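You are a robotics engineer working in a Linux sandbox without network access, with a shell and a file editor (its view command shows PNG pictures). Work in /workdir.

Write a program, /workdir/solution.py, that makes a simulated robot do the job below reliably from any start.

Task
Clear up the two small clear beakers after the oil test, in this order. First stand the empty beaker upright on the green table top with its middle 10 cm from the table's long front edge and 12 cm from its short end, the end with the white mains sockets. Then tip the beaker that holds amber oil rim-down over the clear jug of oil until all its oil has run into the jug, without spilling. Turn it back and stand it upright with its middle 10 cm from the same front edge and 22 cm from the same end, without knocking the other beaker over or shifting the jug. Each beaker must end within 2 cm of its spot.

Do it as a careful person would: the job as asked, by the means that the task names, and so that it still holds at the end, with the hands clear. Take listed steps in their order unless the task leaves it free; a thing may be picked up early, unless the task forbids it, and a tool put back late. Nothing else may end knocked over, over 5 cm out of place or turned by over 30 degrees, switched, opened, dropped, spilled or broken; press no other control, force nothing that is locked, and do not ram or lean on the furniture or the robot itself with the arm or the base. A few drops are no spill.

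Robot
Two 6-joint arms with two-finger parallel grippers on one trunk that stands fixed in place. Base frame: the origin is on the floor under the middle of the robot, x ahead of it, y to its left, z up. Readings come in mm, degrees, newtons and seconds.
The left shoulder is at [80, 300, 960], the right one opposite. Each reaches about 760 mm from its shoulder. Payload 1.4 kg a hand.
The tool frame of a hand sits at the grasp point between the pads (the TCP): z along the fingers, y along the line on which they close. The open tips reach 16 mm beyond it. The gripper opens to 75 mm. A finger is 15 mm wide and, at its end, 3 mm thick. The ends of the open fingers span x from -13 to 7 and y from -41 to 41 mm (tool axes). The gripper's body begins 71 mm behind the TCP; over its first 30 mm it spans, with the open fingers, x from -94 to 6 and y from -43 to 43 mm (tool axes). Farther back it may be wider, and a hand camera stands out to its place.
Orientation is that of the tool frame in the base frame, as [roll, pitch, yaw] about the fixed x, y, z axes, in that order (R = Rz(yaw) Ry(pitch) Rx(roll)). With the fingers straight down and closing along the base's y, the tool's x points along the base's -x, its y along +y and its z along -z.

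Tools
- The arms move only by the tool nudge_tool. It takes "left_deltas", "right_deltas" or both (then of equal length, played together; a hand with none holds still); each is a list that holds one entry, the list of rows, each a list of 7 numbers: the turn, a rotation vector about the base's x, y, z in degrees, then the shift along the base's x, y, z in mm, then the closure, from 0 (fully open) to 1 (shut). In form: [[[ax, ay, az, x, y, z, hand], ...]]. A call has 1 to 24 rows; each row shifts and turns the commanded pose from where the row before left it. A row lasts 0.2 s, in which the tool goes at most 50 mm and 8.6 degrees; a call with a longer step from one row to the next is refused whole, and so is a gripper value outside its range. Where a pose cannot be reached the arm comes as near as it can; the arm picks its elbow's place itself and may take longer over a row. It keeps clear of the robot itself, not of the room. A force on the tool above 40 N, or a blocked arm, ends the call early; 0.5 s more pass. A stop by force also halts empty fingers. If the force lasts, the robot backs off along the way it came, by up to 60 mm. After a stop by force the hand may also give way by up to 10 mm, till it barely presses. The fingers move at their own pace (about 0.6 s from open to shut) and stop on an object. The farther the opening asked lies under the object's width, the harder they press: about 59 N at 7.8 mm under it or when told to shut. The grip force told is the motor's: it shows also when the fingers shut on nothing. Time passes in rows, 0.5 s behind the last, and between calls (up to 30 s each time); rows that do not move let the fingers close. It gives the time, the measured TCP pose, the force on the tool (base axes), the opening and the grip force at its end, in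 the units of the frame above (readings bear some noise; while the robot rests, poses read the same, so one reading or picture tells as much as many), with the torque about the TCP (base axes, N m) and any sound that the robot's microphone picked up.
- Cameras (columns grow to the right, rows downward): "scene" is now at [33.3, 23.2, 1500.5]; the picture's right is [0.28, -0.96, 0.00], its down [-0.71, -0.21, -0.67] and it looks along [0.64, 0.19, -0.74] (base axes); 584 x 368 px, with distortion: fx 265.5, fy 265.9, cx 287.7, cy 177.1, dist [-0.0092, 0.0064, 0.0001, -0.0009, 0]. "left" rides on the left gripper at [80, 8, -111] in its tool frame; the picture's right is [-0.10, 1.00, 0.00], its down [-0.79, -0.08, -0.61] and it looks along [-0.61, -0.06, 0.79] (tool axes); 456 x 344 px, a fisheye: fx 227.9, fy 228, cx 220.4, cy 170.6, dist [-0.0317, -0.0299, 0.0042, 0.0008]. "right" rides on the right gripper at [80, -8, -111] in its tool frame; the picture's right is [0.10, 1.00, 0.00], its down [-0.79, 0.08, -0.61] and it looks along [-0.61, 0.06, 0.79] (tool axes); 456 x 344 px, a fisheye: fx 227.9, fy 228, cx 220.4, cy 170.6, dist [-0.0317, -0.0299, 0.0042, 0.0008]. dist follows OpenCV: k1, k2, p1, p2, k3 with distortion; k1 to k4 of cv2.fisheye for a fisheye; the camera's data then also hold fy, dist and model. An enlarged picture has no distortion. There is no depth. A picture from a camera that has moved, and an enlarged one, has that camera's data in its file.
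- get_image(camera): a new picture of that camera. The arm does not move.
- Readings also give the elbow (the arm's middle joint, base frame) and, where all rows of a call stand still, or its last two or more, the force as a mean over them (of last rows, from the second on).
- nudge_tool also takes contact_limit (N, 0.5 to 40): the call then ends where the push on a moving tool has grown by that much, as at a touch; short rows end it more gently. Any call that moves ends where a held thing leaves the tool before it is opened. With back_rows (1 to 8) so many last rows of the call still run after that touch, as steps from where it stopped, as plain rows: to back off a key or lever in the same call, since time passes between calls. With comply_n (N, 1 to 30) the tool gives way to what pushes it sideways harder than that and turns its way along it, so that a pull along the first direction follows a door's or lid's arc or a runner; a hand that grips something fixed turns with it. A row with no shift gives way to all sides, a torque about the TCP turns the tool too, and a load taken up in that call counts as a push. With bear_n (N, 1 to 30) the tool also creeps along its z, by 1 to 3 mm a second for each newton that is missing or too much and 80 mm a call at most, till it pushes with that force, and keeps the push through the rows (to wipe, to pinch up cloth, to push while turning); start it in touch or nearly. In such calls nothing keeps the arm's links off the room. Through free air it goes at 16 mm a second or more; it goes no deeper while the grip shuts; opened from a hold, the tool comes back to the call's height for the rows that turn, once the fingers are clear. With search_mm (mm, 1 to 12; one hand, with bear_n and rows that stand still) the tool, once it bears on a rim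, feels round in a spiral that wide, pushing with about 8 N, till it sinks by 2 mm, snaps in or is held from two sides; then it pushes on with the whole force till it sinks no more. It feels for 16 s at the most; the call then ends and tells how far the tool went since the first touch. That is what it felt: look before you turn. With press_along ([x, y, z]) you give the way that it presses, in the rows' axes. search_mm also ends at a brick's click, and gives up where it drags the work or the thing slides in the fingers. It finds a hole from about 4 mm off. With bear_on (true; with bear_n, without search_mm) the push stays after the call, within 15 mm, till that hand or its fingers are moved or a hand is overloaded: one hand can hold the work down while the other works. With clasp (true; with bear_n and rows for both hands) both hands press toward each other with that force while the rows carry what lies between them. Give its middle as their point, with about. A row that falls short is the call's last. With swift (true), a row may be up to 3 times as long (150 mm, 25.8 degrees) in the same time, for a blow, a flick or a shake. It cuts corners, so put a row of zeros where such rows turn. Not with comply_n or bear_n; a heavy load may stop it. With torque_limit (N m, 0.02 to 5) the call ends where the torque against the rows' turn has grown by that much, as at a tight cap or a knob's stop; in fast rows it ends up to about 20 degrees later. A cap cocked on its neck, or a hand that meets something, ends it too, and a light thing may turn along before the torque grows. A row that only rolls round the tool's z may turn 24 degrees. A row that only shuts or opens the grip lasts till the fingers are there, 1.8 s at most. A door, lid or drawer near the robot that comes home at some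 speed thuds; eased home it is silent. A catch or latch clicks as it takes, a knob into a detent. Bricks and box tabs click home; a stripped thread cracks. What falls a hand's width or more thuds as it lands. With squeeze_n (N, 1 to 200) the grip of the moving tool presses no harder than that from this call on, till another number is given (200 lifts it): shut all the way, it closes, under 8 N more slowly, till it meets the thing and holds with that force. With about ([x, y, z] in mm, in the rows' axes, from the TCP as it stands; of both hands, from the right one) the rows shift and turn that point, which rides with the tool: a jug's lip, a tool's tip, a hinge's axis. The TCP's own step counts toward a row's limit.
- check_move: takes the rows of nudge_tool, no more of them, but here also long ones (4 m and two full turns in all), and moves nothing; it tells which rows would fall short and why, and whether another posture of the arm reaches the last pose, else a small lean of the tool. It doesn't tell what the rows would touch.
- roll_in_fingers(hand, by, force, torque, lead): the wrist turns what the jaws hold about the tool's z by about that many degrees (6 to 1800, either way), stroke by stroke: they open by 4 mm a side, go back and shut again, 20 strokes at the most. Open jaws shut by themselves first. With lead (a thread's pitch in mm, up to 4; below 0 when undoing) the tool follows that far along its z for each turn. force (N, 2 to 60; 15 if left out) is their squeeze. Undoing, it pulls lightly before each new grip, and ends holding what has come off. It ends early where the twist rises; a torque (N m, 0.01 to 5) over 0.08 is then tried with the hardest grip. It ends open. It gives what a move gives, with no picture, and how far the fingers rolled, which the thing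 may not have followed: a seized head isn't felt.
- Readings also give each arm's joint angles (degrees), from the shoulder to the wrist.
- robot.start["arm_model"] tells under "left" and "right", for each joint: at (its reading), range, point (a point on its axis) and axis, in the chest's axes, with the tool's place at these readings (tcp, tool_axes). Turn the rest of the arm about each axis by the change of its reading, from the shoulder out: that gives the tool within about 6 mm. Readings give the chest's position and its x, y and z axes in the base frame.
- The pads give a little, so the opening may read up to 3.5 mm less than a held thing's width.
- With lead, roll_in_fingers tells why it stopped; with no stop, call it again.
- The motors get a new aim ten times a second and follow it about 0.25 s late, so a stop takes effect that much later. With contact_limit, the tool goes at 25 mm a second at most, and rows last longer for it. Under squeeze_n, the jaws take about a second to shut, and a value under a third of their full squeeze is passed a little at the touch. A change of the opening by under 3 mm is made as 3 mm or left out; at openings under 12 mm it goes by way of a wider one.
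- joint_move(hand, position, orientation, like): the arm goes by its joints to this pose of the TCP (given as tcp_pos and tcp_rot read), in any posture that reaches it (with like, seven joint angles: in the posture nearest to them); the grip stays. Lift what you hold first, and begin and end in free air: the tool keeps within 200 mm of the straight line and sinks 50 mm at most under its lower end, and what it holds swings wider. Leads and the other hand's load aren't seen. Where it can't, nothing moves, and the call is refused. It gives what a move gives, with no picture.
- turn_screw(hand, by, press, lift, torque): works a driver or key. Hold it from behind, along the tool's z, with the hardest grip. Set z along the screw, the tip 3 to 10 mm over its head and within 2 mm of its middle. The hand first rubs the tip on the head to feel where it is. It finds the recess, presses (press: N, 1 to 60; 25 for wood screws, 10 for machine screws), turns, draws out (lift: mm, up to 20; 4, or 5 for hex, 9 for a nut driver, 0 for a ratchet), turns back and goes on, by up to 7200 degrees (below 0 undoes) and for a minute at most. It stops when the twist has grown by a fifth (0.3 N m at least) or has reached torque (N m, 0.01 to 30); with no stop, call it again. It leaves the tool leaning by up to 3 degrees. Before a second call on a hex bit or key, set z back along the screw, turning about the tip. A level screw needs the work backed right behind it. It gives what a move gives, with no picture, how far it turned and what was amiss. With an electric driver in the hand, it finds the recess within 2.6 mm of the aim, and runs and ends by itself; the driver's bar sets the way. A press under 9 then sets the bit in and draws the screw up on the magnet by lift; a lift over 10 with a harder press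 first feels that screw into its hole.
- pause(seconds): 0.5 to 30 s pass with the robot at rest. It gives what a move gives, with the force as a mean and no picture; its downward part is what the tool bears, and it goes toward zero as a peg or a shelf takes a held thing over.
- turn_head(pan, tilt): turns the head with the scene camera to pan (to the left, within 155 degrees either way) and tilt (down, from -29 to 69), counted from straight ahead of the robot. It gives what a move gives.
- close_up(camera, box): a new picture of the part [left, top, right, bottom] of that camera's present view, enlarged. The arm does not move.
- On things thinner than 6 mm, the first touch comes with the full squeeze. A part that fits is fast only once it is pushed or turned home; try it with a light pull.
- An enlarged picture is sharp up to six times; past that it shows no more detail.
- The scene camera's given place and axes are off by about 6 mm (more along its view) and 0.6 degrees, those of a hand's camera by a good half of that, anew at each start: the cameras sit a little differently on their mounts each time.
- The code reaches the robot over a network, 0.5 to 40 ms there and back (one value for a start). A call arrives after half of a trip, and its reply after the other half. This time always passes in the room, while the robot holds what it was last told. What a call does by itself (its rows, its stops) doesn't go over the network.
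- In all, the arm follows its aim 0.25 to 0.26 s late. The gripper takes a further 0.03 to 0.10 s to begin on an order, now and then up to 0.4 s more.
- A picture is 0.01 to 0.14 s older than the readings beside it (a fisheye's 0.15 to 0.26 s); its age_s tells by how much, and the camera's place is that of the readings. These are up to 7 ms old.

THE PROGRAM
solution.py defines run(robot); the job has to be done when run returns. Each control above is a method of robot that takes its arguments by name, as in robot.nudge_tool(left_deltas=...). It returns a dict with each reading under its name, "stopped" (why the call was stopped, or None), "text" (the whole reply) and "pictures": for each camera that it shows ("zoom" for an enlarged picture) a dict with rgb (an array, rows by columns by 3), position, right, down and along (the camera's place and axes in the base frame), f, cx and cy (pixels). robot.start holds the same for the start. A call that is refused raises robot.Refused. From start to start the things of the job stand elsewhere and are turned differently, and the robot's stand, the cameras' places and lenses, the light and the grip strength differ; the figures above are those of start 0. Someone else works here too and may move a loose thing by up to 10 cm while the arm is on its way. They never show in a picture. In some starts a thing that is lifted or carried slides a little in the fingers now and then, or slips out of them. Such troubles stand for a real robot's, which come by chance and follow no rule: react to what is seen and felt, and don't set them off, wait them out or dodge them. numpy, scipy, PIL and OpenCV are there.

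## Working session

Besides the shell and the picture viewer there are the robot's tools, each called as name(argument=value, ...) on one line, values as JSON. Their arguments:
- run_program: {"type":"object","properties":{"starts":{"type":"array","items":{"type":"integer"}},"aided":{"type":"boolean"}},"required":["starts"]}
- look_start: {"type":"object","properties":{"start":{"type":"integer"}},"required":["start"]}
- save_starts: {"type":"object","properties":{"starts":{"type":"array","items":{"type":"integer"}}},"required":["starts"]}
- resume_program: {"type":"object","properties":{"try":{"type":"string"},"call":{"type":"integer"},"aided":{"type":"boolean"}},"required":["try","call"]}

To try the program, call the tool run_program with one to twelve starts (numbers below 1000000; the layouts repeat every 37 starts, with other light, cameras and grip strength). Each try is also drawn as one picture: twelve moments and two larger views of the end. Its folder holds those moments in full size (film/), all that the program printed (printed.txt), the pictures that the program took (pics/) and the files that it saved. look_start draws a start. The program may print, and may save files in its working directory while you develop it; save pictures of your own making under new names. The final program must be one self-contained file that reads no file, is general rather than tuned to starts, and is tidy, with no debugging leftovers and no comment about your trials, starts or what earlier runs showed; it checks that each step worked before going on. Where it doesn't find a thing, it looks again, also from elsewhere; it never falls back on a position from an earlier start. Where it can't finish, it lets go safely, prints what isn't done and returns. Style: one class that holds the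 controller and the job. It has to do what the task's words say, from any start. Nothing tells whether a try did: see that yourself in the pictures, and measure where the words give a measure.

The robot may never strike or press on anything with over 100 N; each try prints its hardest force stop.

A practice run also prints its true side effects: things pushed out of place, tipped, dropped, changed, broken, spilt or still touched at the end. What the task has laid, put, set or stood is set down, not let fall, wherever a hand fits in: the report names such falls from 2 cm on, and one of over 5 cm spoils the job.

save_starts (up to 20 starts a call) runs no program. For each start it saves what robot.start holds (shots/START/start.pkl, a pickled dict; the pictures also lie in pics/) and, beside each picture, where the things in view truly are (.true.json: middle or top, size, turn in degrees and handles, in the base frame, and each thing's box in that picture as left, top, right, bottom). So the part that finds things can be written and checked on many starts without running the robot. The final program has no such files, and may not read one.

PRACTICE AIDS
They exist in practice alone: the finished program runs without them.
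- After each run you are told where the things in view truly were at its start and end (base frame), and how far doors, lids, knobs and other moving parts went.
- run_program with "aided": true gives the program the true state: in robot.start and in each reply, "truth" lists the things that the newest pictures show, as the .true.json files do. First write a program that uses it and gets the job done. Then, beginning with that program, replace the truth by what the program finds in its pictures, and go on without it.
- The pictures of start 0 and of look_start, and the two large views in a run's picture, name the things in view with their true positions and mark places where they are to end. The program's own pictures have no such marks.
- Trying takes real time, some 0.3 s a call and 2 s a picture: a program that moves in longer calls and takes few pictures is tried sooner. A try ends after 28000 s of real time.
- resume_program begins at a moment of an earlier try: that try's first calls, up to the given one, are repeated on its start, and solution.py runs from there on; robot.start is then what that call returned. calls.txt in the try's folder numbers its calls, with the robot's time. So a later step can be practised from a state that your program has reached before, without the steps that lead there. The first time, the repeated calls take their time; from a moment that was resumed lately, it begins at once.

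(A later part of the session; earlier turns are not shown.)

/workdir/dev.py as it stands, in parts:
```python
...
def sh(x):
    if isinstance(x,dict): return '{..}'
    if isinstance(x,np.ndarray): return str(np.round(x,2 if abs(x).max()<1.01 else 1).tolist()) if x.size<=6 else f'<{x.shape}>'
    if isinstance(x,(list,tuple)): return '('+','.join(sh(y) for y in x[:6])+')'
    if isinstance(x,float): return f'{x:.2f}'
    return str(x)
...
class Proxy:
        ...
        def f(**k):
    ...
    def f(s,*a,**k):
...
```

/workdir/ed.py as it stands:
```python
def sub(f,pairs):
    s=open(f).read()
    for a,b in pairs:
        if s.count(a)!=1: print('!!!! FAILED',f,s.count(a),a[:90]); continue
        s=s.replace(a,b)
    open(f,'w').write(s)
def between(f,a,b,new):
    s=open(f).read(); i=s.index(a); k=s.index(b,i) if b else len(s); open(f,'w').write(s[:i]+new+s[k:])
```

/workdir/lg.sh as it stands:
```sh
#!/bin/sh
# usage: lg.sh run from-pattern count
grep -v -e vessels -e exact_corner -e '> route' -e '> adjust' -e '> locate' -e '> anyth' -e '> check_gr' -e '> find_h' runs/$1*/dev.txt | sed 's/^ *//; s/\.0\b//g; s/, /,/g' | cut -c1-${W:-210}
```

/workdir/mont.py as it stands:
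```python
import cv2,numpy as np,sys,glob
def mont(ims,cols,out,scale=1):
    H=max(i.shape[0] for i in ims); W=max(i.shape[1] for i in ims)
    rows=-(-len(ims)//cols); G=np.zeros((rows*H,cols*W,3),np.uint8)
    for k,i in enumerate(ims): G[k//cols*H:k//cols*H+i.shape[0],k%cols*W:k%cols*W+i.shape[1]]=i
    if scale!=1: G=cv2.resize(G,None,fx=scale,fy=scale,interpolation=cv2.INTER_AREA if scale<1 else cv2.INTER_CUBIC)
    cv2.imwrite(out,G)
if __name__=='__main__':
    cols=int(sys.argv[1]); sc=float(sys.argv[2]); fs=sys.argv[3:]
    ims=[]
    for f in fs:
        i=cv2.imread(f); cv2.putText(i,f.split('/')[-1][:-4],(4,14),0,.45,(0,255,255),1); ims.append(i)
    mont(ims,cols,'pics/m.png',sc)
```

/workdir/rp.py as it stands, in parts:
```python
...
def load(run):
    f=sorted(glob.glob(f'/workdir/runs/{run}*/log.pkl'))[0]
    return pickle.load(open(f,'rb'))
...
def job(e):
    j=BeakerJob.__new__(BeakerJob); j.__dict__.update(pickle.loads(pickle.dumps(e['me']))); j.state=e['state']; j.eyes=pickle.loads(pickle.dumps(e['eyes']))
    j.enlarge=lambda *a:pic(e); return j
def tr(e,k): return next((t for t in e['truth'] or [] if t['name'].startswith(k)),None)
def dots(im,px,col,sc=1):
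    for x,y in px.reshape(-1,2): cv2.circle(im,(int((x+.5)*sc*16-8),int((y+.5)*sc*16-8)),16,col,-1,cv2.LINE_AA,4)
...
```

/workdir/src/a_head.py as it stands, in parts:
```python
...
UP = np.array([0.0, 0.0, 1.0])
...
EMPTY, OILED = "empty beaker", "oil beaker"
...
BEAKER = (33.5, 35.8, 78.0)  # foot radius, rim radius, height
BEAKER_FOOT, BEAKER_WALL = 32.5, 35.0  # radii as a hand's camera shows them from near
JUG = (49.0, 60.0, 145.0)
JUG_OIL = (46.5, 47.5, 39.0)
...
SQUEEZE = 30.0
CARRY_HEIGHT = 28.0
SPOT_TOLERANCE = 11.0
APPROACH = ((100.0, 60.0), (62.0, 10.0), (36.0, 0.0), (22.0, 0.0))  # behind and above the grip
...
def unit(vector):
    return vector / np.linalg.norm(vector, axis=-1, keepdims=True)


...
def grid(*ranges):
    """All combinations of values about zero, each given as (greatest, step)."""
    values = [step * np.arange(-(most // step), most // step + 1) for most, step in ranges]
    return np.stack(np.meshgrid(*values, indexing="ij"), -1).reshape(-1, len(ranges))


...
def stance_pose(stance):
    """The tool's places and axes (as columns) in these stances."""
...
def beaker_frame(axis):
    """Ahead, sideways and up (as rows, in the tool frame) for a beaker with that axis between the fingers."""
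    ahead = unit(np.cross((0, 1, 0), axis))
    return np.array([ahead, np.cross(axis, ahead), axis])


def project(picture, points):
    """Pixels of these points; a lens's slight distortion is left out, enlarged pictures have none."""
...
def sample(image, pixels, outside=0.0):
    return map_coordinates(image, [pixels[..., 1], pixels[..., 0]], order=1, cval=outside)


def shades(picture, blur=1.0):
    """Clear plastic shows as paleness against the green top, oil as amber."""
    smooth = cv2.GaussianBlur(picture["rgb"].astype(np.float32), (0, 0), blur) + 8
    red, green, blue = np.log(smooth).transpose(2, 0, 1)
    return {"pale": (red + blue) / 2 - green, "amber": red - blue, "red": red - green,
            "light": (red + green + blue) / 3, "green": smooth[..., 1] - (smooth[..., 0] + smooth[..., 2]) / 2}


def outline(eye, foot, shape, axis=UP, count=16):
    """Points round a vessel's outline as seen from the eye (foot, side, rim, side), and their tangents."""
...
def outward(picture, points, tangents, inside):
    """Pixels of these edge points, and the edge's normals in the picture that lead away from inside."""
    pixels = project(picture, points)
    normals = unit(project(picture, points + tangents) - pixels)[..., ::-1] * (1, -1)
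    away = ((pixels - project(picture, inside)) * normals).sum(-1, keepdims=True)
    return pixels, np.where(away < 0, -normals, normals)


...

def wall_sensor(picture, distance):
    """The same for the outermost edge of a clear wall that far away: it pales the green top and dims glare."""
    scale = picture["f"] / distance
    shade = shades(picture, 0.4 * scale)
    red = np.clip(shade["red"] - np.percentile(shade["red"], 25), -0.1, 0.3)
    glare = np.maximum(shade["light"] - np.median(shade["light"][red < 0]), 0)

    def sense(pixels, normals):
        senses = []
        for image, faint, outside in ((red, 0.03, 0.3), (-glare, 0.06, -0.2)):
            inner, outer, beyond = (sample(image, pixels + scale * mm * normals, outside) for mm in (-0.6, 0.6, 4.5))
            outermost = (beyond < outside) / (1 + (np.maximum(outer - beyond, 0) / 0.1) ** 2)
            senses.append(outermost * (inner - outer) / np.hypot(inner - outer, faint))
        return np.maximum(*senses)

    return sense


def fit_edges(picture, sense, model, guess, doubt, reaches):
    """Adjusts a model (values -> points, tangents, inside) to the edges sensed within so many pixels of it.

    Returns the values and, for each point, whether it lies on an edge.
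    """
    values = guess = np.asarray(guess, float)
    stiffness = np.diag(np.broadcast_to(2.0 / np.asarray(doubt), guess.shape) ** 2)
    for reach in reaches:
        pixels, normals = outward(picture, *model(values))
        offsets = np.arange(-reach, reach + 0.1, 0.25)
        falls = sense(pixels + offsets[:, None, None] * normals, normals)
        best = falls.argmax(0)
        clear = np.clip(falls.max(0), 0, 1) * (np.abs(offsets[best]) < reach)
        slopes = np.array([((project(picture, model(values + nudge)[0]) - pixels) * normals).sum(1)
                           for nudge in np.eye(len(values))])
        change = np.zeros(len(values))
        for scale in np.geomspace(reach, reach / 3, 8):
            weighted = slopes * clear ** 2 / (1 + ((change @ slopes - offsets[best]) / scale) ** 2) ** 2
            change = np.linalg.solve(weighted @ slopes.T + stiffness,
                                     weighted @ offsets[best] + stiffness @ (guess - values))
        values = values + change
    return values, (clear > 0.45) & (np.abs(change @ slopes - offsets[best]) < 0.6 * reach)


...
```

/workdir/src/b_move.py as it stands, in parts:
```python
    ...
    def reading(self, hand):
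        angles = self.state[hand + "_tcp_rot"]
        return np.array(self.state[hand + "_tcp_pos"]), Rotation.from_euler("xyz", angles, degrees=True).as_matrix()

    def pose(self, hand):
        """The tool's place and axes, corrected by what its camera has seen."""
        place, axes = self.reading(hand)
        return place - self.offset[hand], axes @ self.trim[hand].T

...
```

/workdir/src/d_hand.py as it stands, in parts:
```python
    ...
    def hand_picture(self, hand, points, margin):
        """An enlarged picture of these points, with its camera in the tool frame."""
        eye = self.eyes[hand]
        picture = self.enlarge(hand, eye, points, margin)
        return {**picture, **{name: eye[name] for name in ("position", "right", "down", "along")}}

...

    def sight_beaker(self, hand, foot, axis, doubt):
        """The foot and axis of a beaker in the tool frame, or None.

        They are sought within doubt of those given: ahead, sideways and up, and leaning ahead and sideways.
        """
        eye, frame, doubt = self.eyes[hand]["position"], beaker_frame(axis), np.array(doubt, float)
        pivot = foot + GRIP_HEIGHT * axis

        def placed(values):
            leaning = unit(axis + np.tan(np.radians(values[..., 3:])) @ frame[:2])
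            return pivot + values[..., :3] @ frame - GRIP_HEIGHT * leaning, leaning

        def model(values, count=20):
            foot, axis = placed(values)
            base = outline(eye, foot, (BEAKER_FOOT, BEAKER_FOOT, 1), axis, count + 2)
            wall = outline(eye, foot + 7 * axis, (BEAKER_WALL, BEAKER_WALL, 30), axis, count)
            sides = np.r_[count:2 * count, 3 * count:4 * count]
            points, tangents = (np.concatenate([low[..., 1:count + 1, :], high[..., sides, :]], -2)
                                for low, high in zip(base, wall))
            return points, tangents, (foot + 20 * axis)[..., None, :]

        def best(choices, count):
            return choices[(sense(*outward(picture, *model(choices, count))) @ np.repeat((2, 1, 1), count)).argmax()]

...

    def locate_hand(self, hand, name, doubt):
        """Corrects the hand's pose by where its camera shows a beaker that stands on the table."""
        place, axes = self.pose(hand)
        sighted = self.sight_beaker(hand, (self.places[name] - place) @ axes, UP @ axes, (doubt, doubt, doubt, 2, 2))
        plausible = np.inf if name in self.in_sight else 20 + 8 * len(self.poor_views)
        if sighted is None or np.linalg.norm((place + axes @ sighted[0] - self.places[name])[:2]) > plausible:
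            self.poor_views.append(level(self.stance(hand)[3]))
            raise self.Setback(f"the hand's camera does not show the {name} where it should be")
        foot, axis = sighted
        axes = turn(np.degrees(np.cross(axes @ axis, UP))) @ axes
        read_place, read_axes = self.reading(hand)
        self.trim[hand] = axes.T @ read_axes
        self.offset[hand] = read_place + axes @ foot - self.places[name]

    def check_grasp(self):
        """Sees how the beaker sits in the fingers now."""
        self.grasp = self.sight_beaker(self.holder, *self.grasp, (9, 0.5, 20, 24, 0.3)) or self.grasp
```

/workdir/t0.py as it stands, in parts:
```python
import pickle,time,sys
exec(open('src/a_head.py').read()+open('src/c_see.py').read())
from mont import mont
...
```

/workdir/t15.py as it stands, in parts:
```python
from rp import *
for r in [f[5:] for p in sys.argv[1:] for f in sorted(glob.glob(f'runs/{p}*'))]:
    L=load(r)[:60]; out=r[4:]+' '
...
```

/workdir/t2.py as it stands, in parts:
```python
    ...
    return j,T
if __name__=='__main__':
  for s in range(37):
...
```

View /workdir/pics/m1.png

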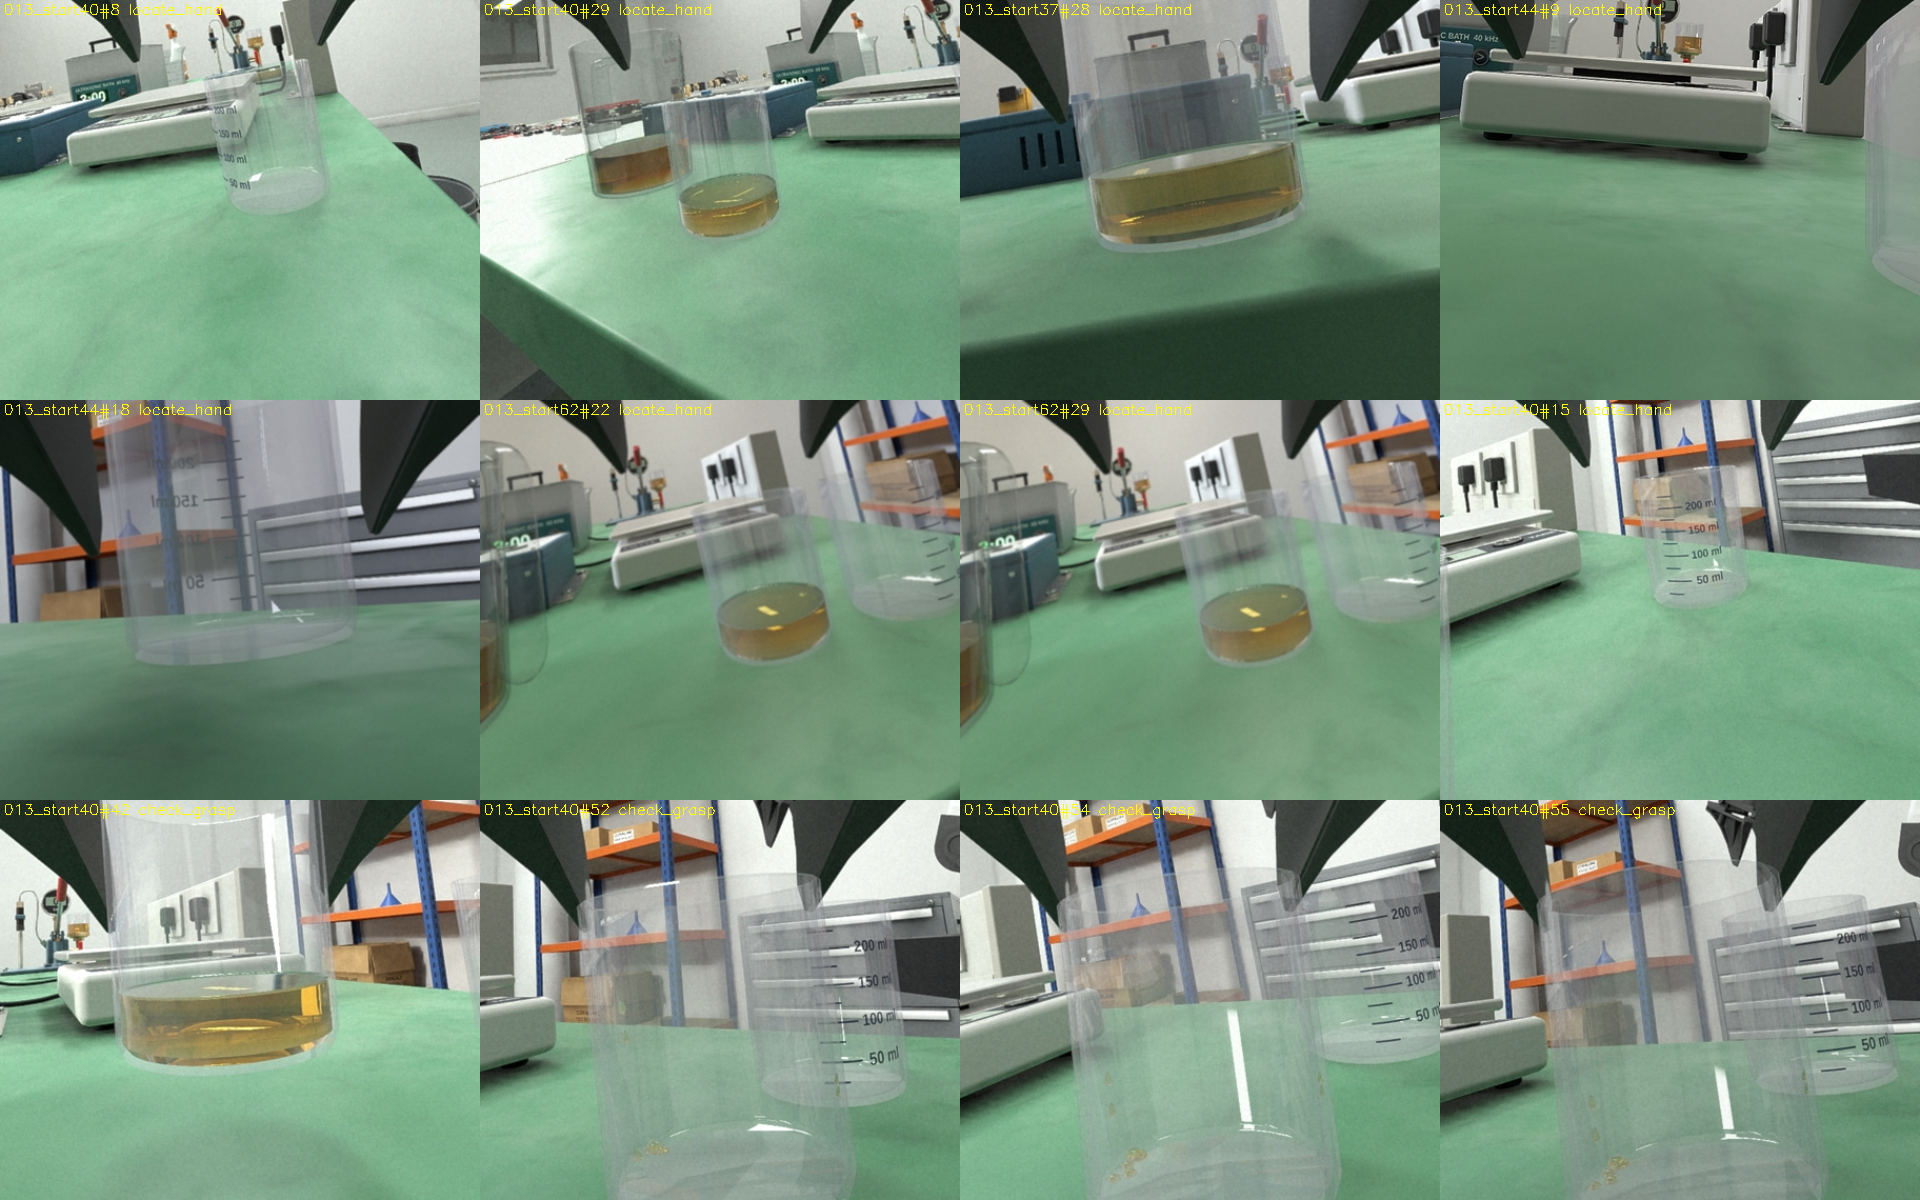

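View /workdir/pics/m.png

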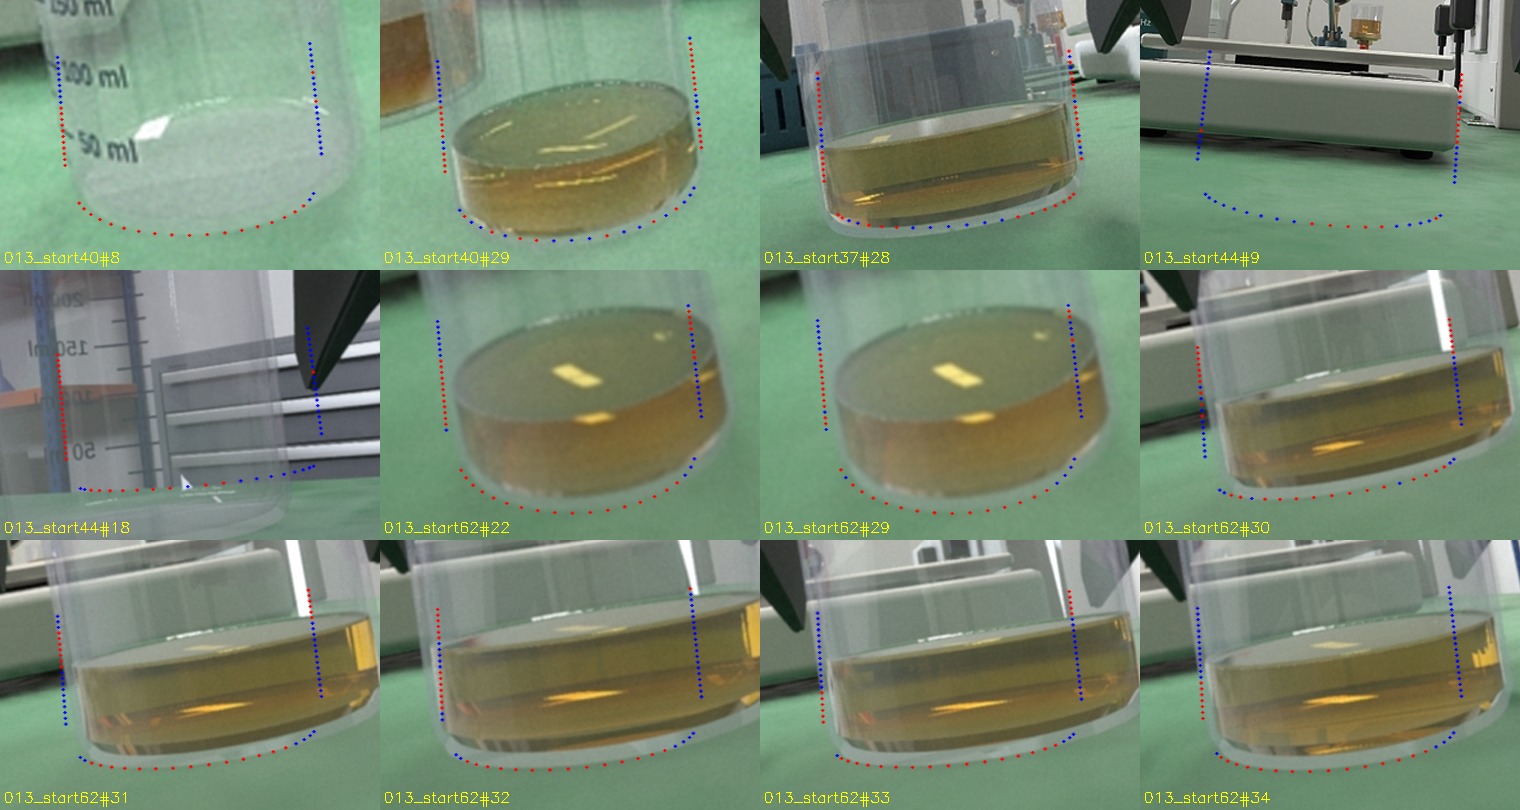

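```bash
cd /workdir; cat > t16.py <<'E'
import rp
from rp import *
ims=[]; cache={}
for a in sys.argv[1:]:
    run,i=a.split('#'); L=cache.get(run) or load(run); cache[run]=L
    e=L[int(i)]; j=job(e); h=e['cam']; P,R=j.pose(h)
    n=min((EMPTY,OILED),key=lambda n:np.linalg.norm(j.places[n]-P-100*R[:,2]*(P[2]>880)))
    p=j.hand_picture(h,None,0); foot=(j.places[n]-P)@R; d=np.linalg.norm(foot-p['position'])
    s=wall_sensor(p,d); H,W=p['rgb'].shape[:2]; px=np.stack(np.meshgrid(np.arange(W),np.arange(H)),-1).astype(float)
    ch=[np.clip(s(px,np.array(nn,float)),0,1) for nn in((1,0),(0,-1),(-1,0))]
    im=(np.stack(ch,-1)*255).astype(np.uint8)[::-1,::-1].copy(); print(a,W,H,p['f']/d,d)
    ims.append(cv2.resize(im,(480,int(480*H/W)))[:400])
mont(ims,4,'pics/m.png',1)
E
python3 t16.py 013_start40#8 013_start40#29 013_start37#28 013_start44#18 013_start62#22 013_start62#30 013_start62#32 013_start40#15
```

```text
013_start40#8 456 456 1.2761082682061529 249.35188332201557
013_start40#29 456 456 1.2877520620452838 249.03862276923502
013_start37#28 456 456 2.660948552674511 175.91471264242003
013_start44#18 456 456 2.830835765801506 172.03399995270078
013_start62#22 456 456 1.2914518813065026 252.9710976683797
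013_start62#30 456 456 2.6776158683124636 198.83359906121967
013_start62#32 456 456 2.651071877727379 172.15678074758466
013_start40#15 456 456 1.2853323497505775 249.50745234276002
```

View /workdir/pics/m.png

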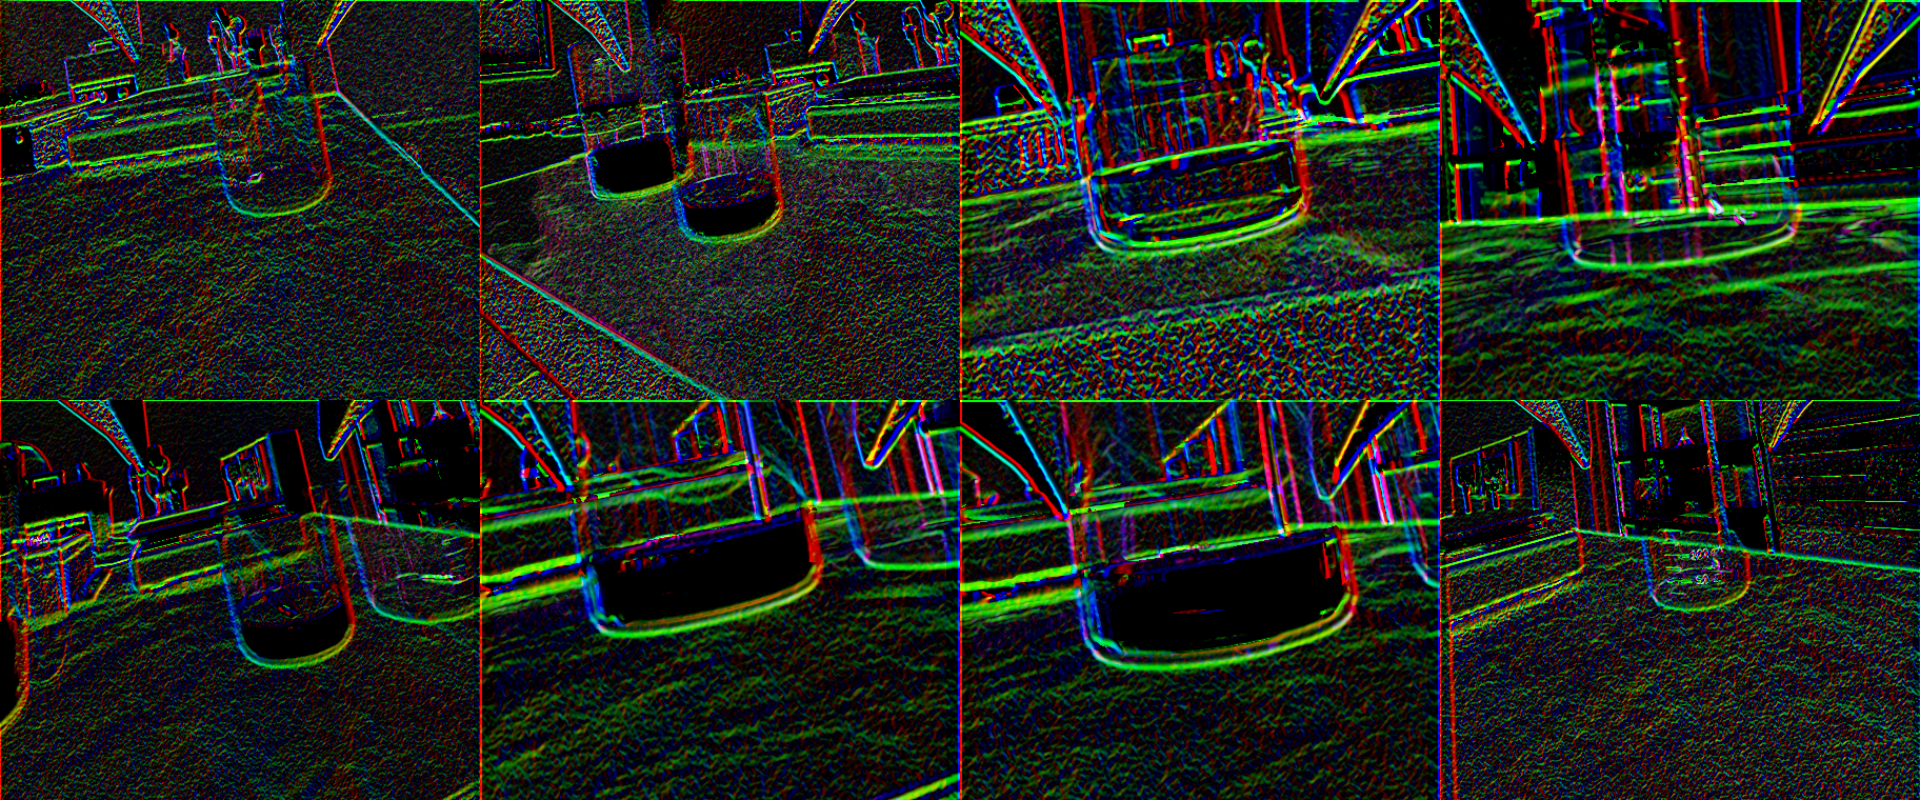

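```bash
cd /workdir; cp -r src src_013; python3 - <<'E'
from ed import *
sub('src/a_head.py',[("""    def sense(pixels, normals):
        senses = []""","""    def sense(pixels, normals, step=0.6):
        senses = []"""),
("""            inner, outer, beyond = (sample(image, pixels + scale * mm * normals, outside) for mm in (-0.6, 0.6, 4.5))
""","""            inner, outer, beyond = (sample(image, pixels + scale * mm * normals, outside)
                                    for mm in (-step, step, step + 4))
""")])
between('src/d_hand.py',"        def best(choices, count):","    def locate_hand","""        def match(choices, count, step):
            return sense(*outward(picture, *model(choices, count)), step) @ np.repeat((2, 1, 1), count)

        steps = np.maximum(doubt / (6, 18, 18, 1e3, 1e3), (4, 1.5, 1.5, 6, 4))
        choices, nearby = grid(*zip(doubt, steps)), grid(*zip(np.minimum(doubt, 0.7 * steps), steps / 3))
        picture = self.hand_picture(hand, model(choices[::7], 3)[0], 12)
        sense = wall_sensor(picture, np.linalg.norm(foot - eye))
        rough = np.concatenate([match(part, 7, 1.4) for part in np.array_split(choices, 8)])
        fits = []
        for _ in range(8):
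            guess = choices[rough.argmax()]
            rough[(np.abs(choices - guess) < 1.5 * steps).all(1)] = -np.inf
            guess = guess + nearby[match(guess + nearby, 8, 0.7).argmax()]
            fits.append(fit_edges(picture, sense, model, guess, np.minimum(doubt, 5), (6, 4, 3)))
        values, seen = max(fits, key=lambda fit: match(fit[0], 20, 0.8))
        base, one_side, other_side = seen.reshape(3, -1).mean(1)
        return placed(values) if base > 0.6 and base + one_side + other_side > 1 else None

""")
sub('src/d_hand.py',[("(doubt, doubt, doubt, 2, 2))","(doubt, doubt, doubt, 2, 5))")])
E
cat > t6.py <<'E'
import rp
from rp import *
g=rp.fit_edges; last={}
def spy(p,s,m,guess,*a):
    r=g(p,s,m,guess,*a); last.setdefault('all',[]).append((float(s(*outward(p,*m(r[0])),.8)@np.repeat((2,1,1),20))/80,r[1],project(p,m(r[0])[0]),p,r[0])); return r
rp.fit_edges=spy
def best():
    b=max(last['all'],key=lambda x:x[0]); last['all']=[]; return b
def tile(b,a):
    im=b[3]['rgb'][...,::-1].copy(); px=b[2]
    c=(px.min(0)+px.max(0))/2; w=np.ptp(px[:,0])*.72; sc=380/(2*w)
    M=np.array([[sc,0,190-sc*c[0]],[0,sc,130-sc*c[1]]]); im=cv2.warpAffine(im,M,(380,270),flags=cv2.INTER_CUBIC); q=px*sc+M[:,2]
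    dots(im,q[b[1]],(0,0,255)); dots(im,q[~b[1]],(255,0,0)); im=im[::-1,::-1].copy(); cv2.putText(im,a+f' {b[0]:.2f}',(3,262),0,.5,(0,255,255),1); return im
def bench(runs,maxn=70):
  bad=[];res=[];held=[];sh=[];T={};t0=time.time()
  for run in runs:
    L=load(run); grp=[]; chain=None; old=run<'012'
    R35=stance_pose([0,0,0,0,35 if old else 30])[1]; GH=45 if old else 53
    def flush():
        if len(grp)>=3:
            A=np.array([a for _,a,_ in grp]); d=A-np.median(A[1:],0); res.extend(d[1:])
            for (i,_,b),x,k in zip(grp,d,range(99)):
                if (abs(x)>([12,8,8,6,4] if k==0 else [5,3.5,3,3.5,2.5])).any(): bad.append(f'{run[2]}{run[9:]}#{i}{"F"*(k==0)}{x.round().astype(int).tolist()}{b[0]:.2f}')
        grp.clear()
    for i,e in enumerate(L[:maxn]):
        c=e['ctx'][-1] if e['ctx'] else ''
        if c not in('locate_hand','check_grasp'): flush(); chain=None; continue
        j=job(e); h=e['cam']
        if c=='locate_hand':
            P,R=j.pose(h); first=P[2]>885; n=min((EMPTY,OILED),key=lambda n:np.linalg.norm(j.places[n]-P-100*R[:,2]*first))
            if chain and not first: j.offset[h],j.trim[h]=chain
            j.in_sight={n}; j.poor_views=[]
            try: j.locate_hand(h,n,45. if first else 15.); r=True; chain=j.offset[h],j.trim[h]
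            except j.Setback: r=None
        else:
            g0=j.grasp; j.check_grasp(); r=None if j.grasp is g0 else j.grasp
        b=best(); s=b[1].reshape(3,-1).mean(1); sh.append([*s,b[0]]); T[f'{run[2]}{run[9:]}#{i}']=tile(b,f'{run[2]}{run[9:]}#{i}')
        if r is None: bad.append(f'{run[2]}{run[9:]}#{i}{c[0]}None{s.round(1).tolist()}{b[0]:.2f}'); continue
        if c=='locate_hand':
            P,R=j.reading(h); hd=unit(R[:,2]*[1,1,0]); F=np.array([hd,np.cross(UP,hd),UP]); t=tr(e,'grad' if n==EMPTY else 'spray')
            d=j.offset[h]+(j.places[n]-[*t['centre'][:2],800] if t else 0)
            grp.append((i,np.r_[F@d,np.degrees(F@R@(UP@j.pose(h)[1]))[:2]],b))
        else:
            x=np.r_[R35@r[0]+[0,0,GH],np.degrees(R35@r[1])[0]]; held.append(x)
            if abs(x).max()>7: bad.append(f'{run[2]}{run[9:]}#{i}H{x.round().astype(int).tolist()}{b[0]:.2f}')
    flush()
  np.set_printoptions(precision=2)
  print(len(sh),'pics',round(time.time()-t0),'s; rms',np.sqrt((np.array(res)**2).mean(0)),'held',np.mean(held,0),np.std(held,0),'shares',np.percentile(sh,10,axis=0)); print(' '.join(bad).replace(', ',','))
  pickle.dump(T,open('tiles.pkl','wb'))
if __name__=='__main__': bench([f[5:] for p in sys.argv[1:] for f in sorted(glob.glob(f'runs/{p}*'))])
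E
cat > t7.py <<'E'
from rp import *
T=pickle.load(open('tiles.pkl','rb')); mont([T[a] for a in sys.argv[1:]],4,'pics/m.png',1)
E
python3 t6.py 013 012
```

```text
124 pics 51 s; rms [1.63 0.8  0.86 0.76 0.36] held [-1.63 -0.34 -1.16  0.27] [4.   0.54 3.42 2.26] shares [0.75 0.37 0.45 0.64]
340#29lNone[0.6,0.6,0.6]0.71 340#38[6,-1,-2,0,-1]0.84 340#52cNone[0.4,0.5,0.2]0.39 340#54cNone[0.5,0.6,0.6]0.54 340#55H[-8,0,8,10]0.63 340#57cNone[0.4,0.4,0.9]0.48 340#58cNone[0.4,0.8,0.2]0.53 344#9lNone[0.3,0.2,0.0]0.38 344#18lNone[0.4,0.1,1.0]0.64 344#42[-7,0,2,2,2]0.78 362#14cNone[0.6,0.8,0.2]0.48 362#35H[-11,0,-9,-2]0.48 362#45cNone[0.8,0.2,0.0]0.51 362#46H[-19,-1,-13,6]0.57 362#60H[1,0,-8,0]0.67 369#22F[16,3,-11,-2,3]0.79
```

```bash
cd /workdir; python3 t7.py 340#8 340#29 340#38 344#18 344#42 362#14 362#22 362#32 369#22 337#28 362#35 362#60
```

```text
(no output)
```

View /workdir/pics/m.png

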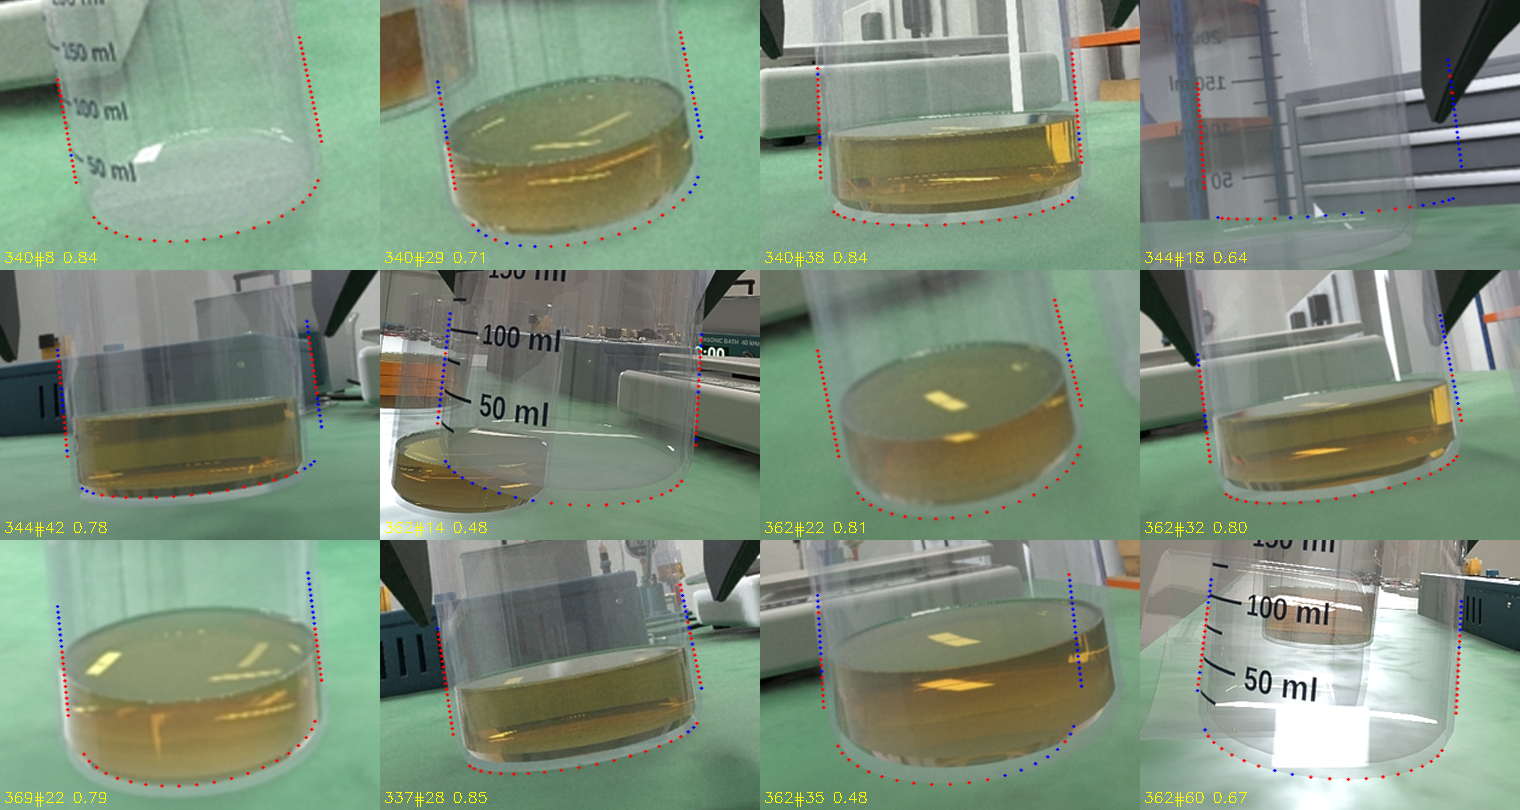

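```bash
cd /workdir; python3 - <<'E'
from ed import *
between('src/a_head.py',"    def sense(pixels, normals, step=0.6):","def fit_edges","""    def sense(pixels, normals, step=0.6):
        senses, outermost = [], 1.0
        for image, faint, outside in ((red, 0.03, 0.3), (-glare, 0.06, -0.2)):
            inner, outer, beyond = (sample(image, pixels + scale * mm * normals, outside)
                                    for mm in (-step, step, step + 4))
            outermost = outermost / (1 + (np.maximum(outer - beyond, 0) / 0.1) ** 2)
            senses.append(outermost * (beyond < outside) * (inner - outer) / np.hypot(inner - outer, faint))
        return np.maximum(*senses)

    return sense


""")
between('src/d_hand.py',"        def match(choices, count, step):","    def locate_hand","""        def match(choices, count, step):
            weights = np.repeat((0.6, 0.2, 0.2), count) / count
            return sense(*outward(picture, *model(choices, count)), step) @ weights

        steps = np.maximum(doubt / (6, 18, 18, 1e3, 1e3), (4, 1.5, 1.5, 6, 4))
        choices, nearby = grid(*zip(doubt, steps)), grid(*zip(np.minimum(doubt, 0.7 * steps), steps / 3))
        picture = self.hand_picture(hand, model(choices[::7], 3)[0], 12)
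        sense = wall_sensor(picture, np.linalg.norm(foot - eye))
        rough = np.concatenate([match(part, 7, 1.4) for part in np.array_split(choices, 8)])
        fits = []
        for _ in range(8):
            guess = choices[rough.argmax()]
            rough[(np.abs(choices - guess) < 1.5 * steps).all(1)] = -np.inf
            guess = guess + nearby[match(guess + nearby, 8, 0.7).argmax()]
            fits.append(fit_edges(picture, sense, model, guess, np.minimum(doubt, 5), (6, 4, 3))[0])
        matches = match(np.array(fits), 20, 0.8)
        return placed(fits[matches.argmax()]) if matches.max() > 0.55 else None

""")
sub('t6.py',[("@np.repeat((2,1,1),20))/80","@np.repeat((3,1,1),20))/100")])
E
python3 t6.py 013 012; python3 t6.py 011
```

```text
124 pics 49 s; rms [1.31 1.06 1.37 0.75 0.38] held [-1.85 -0.35 -1.26  0.52] [4.54 0.53 3.68 2.47] shares [0.85 0.35 0.4  0.67]
340#38[6,0,-1,2,-1]0.83 340#52cNone[0.4,0.3,0.2]0.40 340#54cNone[0.4,0.6,0.5]0.54 340#55H[-8,0,8,10]0.61 340#57cNone[0.3,0.2,0.9]0.46 340#58cNone[0.5,0.6,0.2]0.51 344#9lNone[0.4,0.6,0.1]0.37 344#17[-3,4,-6,-2,2]0.72 344#18[3,-4,6,2,-2]0.68 362#14cNone[0.6,0.6,0.2]0.48 362#35cNone[0.6,0.1,0.4]0.54 362#45H[-19,-1,-13,6]0.59 362#46H[-18,-1,-13,6]0.62 362#60H[1,0,-7,-1]0.66
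145 pics 62 s; rms [1.12 0.91 0.59 0.8  0.3 ] held [ 0.12  0.    0.69 -1.28] [2.95 0.31 2.48 3.63] shares [0.85 0.55 0.42 0.7 ]
145#34H[5,0,8,-13]0.75 145#35H[8,0,7,-13]0.92 150#48cNone[0.7,0.8,0.2]0.55 150#69cNone[0.8,0.2,0.2]0.53 156#13H[7,-1,2,-12]0.60 156#14H[1,0,3,-9]0.66 162#30H[7,-1,-6,4]0.76 171#8[0,4,-1,0,0]0.91
```

```bash
cd /workdir; python3 t6.py 013_start44 013_start62 011_start56 011_start50 >/dev/null; python3 t7.py 344#16 344#17 344#18 344#42 362#45 156#13 156#14 150#48; ./lg.sh 013_start44 | sed -n 30,75p | grep -v '^\. ' | cut -c1-170
```

```text
# 9 right G[486,-234] z[800,880] t0 S[458,15] z[800,880] t0 O[504,210] z[800,945] t0
RAISE Setback("the hand's camera does not show the empty beaker where it should be")
RAISE Setback("the hand's camera does not show the empty beaker where it should be")
> park right
< route [346,-142.6,1010,0.3,30.5] [323,-251.3,1010,-29.9,40.2] [323,-251.3,1040,-29.9,40.2] [200,-560,1040,-60,50] [200,-560,1040,-60,50]
> park left
> survey
# 10 scene G[486,-234] z[800,880] t0 S[458,15] z[800,880] t0 O[504,210] z[800,945] t0
# 11 scene G[486,-234] z[800,880] t0 S[458,15] z[800,880] t0 O[504,210] z[800,945] t0
# 12 scene G[486,-234] z[800,880] t0 S[458,15] z[800,880] t0 O[504,210] z[800,945] t0
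# 13 scene G[486,-234] z[800,880] t0 S[458,15] z[800,880] t0 O[504,210] z[800,945] t0
< find_handle None -139.00[-138] 0.0s
< survey None j[515.8,220.7][534.6,137.4] e[486.6,-231.8][82.2,108.6] o[458.1,17.4][331.4,79.9] corner [377.9,-314,800] 0.6s
> best_hand empty beaker
< best_hand left  0.0s
> pick_up left empty beaker
< route [199.2,561.7,1040.1,59.9,49.9] [314.2,305.9,1040.1,32.4,39.9] [314.2,305.9,1010,32.4,39.9] [429.2,-149.9,1010,-55,30] [429.2,-149.9,913,-55,30]
# 14 scene G[486,-234] z[800,880] t0 S[458,15] z[800,880] t0 O[504,210] z[800,945] t0
< anything_moved False j[515.8,220.7][534.6,137.4] e[486.6,-231.8][82.2,108.6] o[458.1,17.4][331.4,79.9] corner [377.9,-314,800] 0.4s
# 15 left G[486,-234] z[800,880] t0 S[458,15] z[800,880] t0 O[504,210] z[800,945] t0
< adjust_eye None [81.8,6,-103.4]0.93 0.1s
# 16 left G[486,-234] z[800,880] t0 S[458,15] z[800,880] t0 O[504,210] z[800,945] t0
< locate_hand None [-8.9,2.3,-8.9] trim [0.8,-0.1,-1.3] 0.6s
# 17 left G[486,-234] z[800,880] t0 S[458,15] z[800,880] t0 O[504,210] z[800,945] t0
< locate_hand None [5,-10.5,-10.5] trim [1.8,1,-3] 0.2s
# 18 left G[484,-238] z[800,880] t0 S[458,15] z[800,880] t0 O[504,210] z[800,945] t0
RAISE Setback("the hand's camera does not show the empty beaker where it should be")
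RAISE Setback("the hand's camera does not show the empty beaker where it should be")
> park left
< route [409.6,-118.8,1010,-54.5,30.6] [354.8,120.6,1010,2.7,40.3] [354.8,120.6,1040,2.7,40.3] [200,560,1040,60,50] [200,560,1040,60,50]
> park right
> survey
```

View /workdir/pics/m.png

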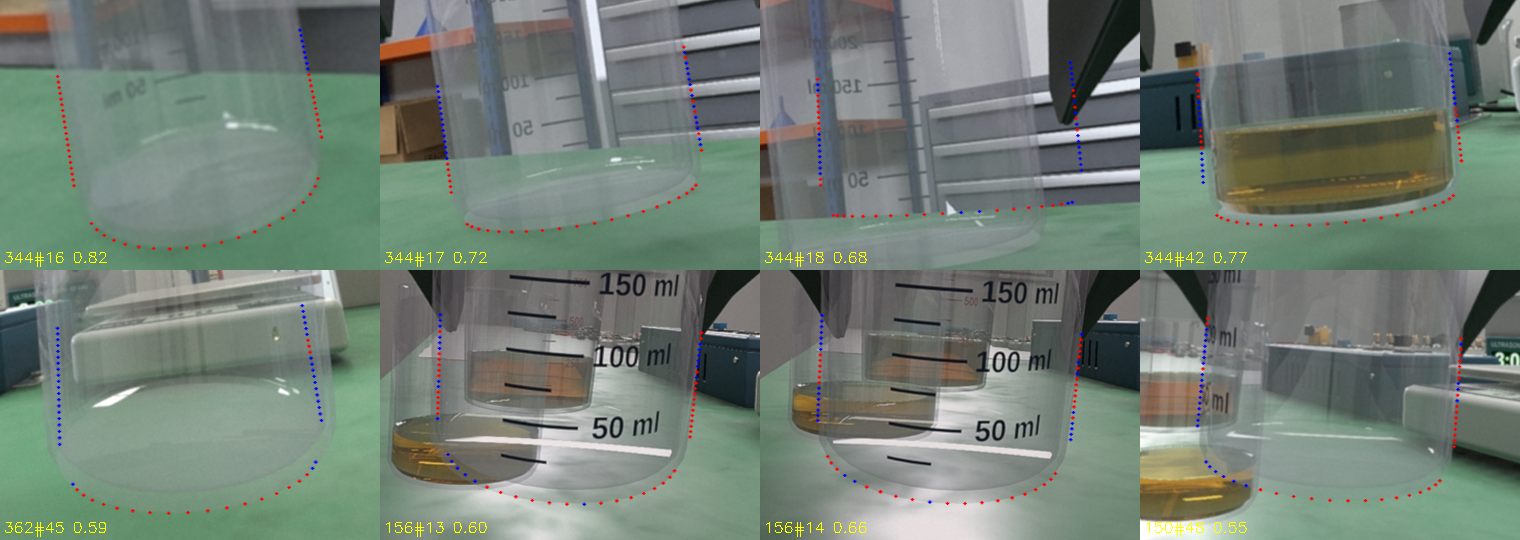

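```bash
cd /workdir; python3 - <<'E'
from ed import *
sub('src/a_head.py',[("""BEAKER_FOOT, BEAKER_WALL = 32.5, 35.0  # radii as a hand's camera shows them from near
""","""WALL_EDGES = ((0.0, 32.5, 1.0), (7.0, 35.0, 30.0))  # foot and sides as seen from near: from, radius, height
OIL_EDGES = ((2.5, 31.5, 1.0), (4.0, 32.0, 12.0))
"""),
("CARRY_HEIGHT = 28.0\n","CARRY_HEIGHT = 45.0\nCHECK_HEIGHT = 30.0  # at which a held beaker still has the green top behind it\n")])
between('src/a_head.py',"def wall_sensor","def fit_edges",'''def wall_sensor(picture, distance, by_oil):
    """The same for the outermost edge of oil, or of a clear wall, which pales the green top and dims glare."""
    scale = picture["f"] / distance
    shade = shades(picture, 0.4 * scale)
    red = np.clip(shade["red"] - np.percentile(shade["red"], 25), -0.1, 0.3)
    glare = np.maximum(shade["light"] - np.median(shade["light"][red < 0]), 0)
    cues = [(np.clip(shade["amber"], 0.1, 0.7), 0.08, 0.4)] if by_oil else [(red, 0.03, 0.3), (-glare, 0.06, -0.2)]

    def sense(pixels, normals, step=0.6):
        senses, outermost = [], 1.0
        for image, faint, outside in cues:
            inner, outer, beyond = (sample(image, pixels + scale * mm * normals, outside)
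                                    for mm in (-step, step, step + 4))
            outermost = outermost / (1 + (np.maximum(outer - beyond, 0) / 0.1) ** 2)
            senses.append(outermost * (beyond < outside) * (inner - outer) / np.hypot(inner - outer, faint))
        return np.max(senses, axis=0)

    return sense


''')
sub('src/d_hand.py',[("def sight_beaker(self, hand, foot, axis, doubt):","def sight_beaker(self, hand, foot, axis, doubt, by_oil=False):"),
("""            base = outline(eye, foot, (BEAKER_FOOT, BEAKER_FOOT, 1), axis, count + 2)
            wall = outline(eye, foot + 7 * axis, (BEAKER_WALL, BEAKER_WALL, 30), axis, count)
""","""            base, wall = (outline(eye, foot + start * axis, (radius, radius, height), axis, count + more)
                          for (start, radius, height), more in zip(OIL_EDGES if by_oil else WALL_EDGES, (2, 0)))
"""),
("""            weights = np.repeat((0.6, 0.2, 0.2), count) / count
            return sense(*outward(picture, *model(choices, count)), step) @ weights
""","""            edges = sense(*outward(picture, *model(choices, count)), step) @ np.repeat((0.6, 0.2, 0.2), count) / count
            return edges - 0.06 * ((choices / np.maximum(doubt, 15)) ** 2).sum(-1)
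"""),
("wall_sensor(picture, np.linalg.norm(foot - eye))","wall_sensor(picture, np.linalg.norm(foot - eye), by_oil)"),
("matches.max() > 0.55","matches.max() > 0.5"),
("""        \"\"\"Sees how the beaker sits in the fingers now.\"\"\"
        self.grasp = self.sight_beaker(self.holder, *self.grasp, (9, 0.5, 20, 24, 0.3)) or self.grasp
""","""        \"\"\"Sees how the beaker sits in the fingers now; tells whether it was seen.\"\"\"
        by_oil = self.held == OILED and self.oil_left and not self.pours
        sighted = self.sight_beaker(self.holder, *self.grasp, (12, 0.5, 32, 24, 0.3), by_oil)
        self.grasp = sighted or self.grasp
        return sighted is not None
""")])
sub('rp.py',[("j.enlarge=lambda","j.oil_left=True; j.pours=1; j.enlarge=lambda")])
E
cat > t17.py <<'E'
import rp,t6
from rp import *
D=[];ims=[]
for run in [f[5:] for p in sys.argv[1:] for f in sorted(glob.glob(f'runs/{p}*'))]:
    L=load(run); poured=False
    for i,e in enumerate(L):
        poured|='peek' in e['ctx']
        if poured or e['ctx'][-1:] not in(['check_grasp'],['locate_hand']): continue
        j=job(e); h=e['cam']
        if e['ctx'][-1]=='check_grasp':
            if j.held!=OILED: continue
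            a=(*j.grasp,(12,.5,32,24,.3))
        else:
            P,R=j.pose(h)
            if np.linalg.norm(j.places[OILED]-P+53*UP)>45: continue
            a=((j.places[OILED]-P)@R,UP@R,(15,15,15,2,5))
        w=j.sight_beaker(h,*a); b0=t6.best(); o=j.sight_beaker(h,*a,True); b=t6.best()
        if w and o:
            F=beaker_frame(w[1]); d=np.r_[F@(o[0]-w[0]),np.degrees(F@o[1])[:2],b[0]]; D.append(d)
        if e['ctx'][-1]=='check_grasp': print(run,i,w and o and d.round(2)); ims.append(t6.tile(b,run))
np.set_printoptions(precision=2); print(np.median(D,0),np.std(D,0)); mont(ims[:8],4,'pics/m.png',1)
E
python3 t17.py 013 011; python3 t6.py 013
```

```text
013_start37 39 [-3.1  0.9  2.8 -3.4 -0.1  0.6]
013_start40 42 [ 0.8 -0.2  1.6 -3.9 -0.   0.8]
013_start44 45 [ 2.6 -0.2  1.  -3.6  0.   0.8]
013_start50 27 [ 7.1 -1.  -1.4 -1.6  0.1  0.7]
013_start62 35 None
013_start69 26 [ 3.8 -0.6 -1.5 -0.1  0.1  0.8]
011_start44 27 [ 4.6 -0.5 -1.1 -1.2  0.   0.8]
011_start45 24 [ 1.6 -0.1 -0.2 -0.4  0.   0.9]
011_start50 59 [ 6.2 -0.7 -2.2  0.2  0.   0.8]
011_start56 25 [ 2.4 -0.6  0.  -1.5 -0.   0.8]
011_start62 30 [-2.2 -0.9  2.2 -2.1  0.2  0.9]
011_start67 26 [ 9.2  0.3 -1.6 -3.2  0.   0.8]
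011_start71 25 None
[ 3.78 -0.67 -0.4  -1.72  0.21  0.83] [3.65 2.31 1.47 1.72 1.12 0.08]
124 pics 45 s; rms [1.12 0.91 0.74 0.69 0.21] held [-2.18 -0.42 -2.92  0.7 ] [4.49 0.56 8.81 2.83] shares [0.9  0.35 0.45 0.71]
340#38[6,0,-1,2,0]0.83 340#52H[2,-2,-32,-1]0.83 340#54H[-2,0,20,-1]0.55 340#55H[-6,0,9,7]0.61 340#57H[-8,-1,-28,7]0.88 340#58H[-8,-1,-28,8]0.88 344#9lNone[0.4,0.4,0.0]0.40 362#14cNone[0.6,0.6,0.0]0.53 362#35H[-12,0,-8,-5]0.55 362#45H[-15,-1,-16,8]0.60 362#46H[-18,-1,-13,6]0.65
```

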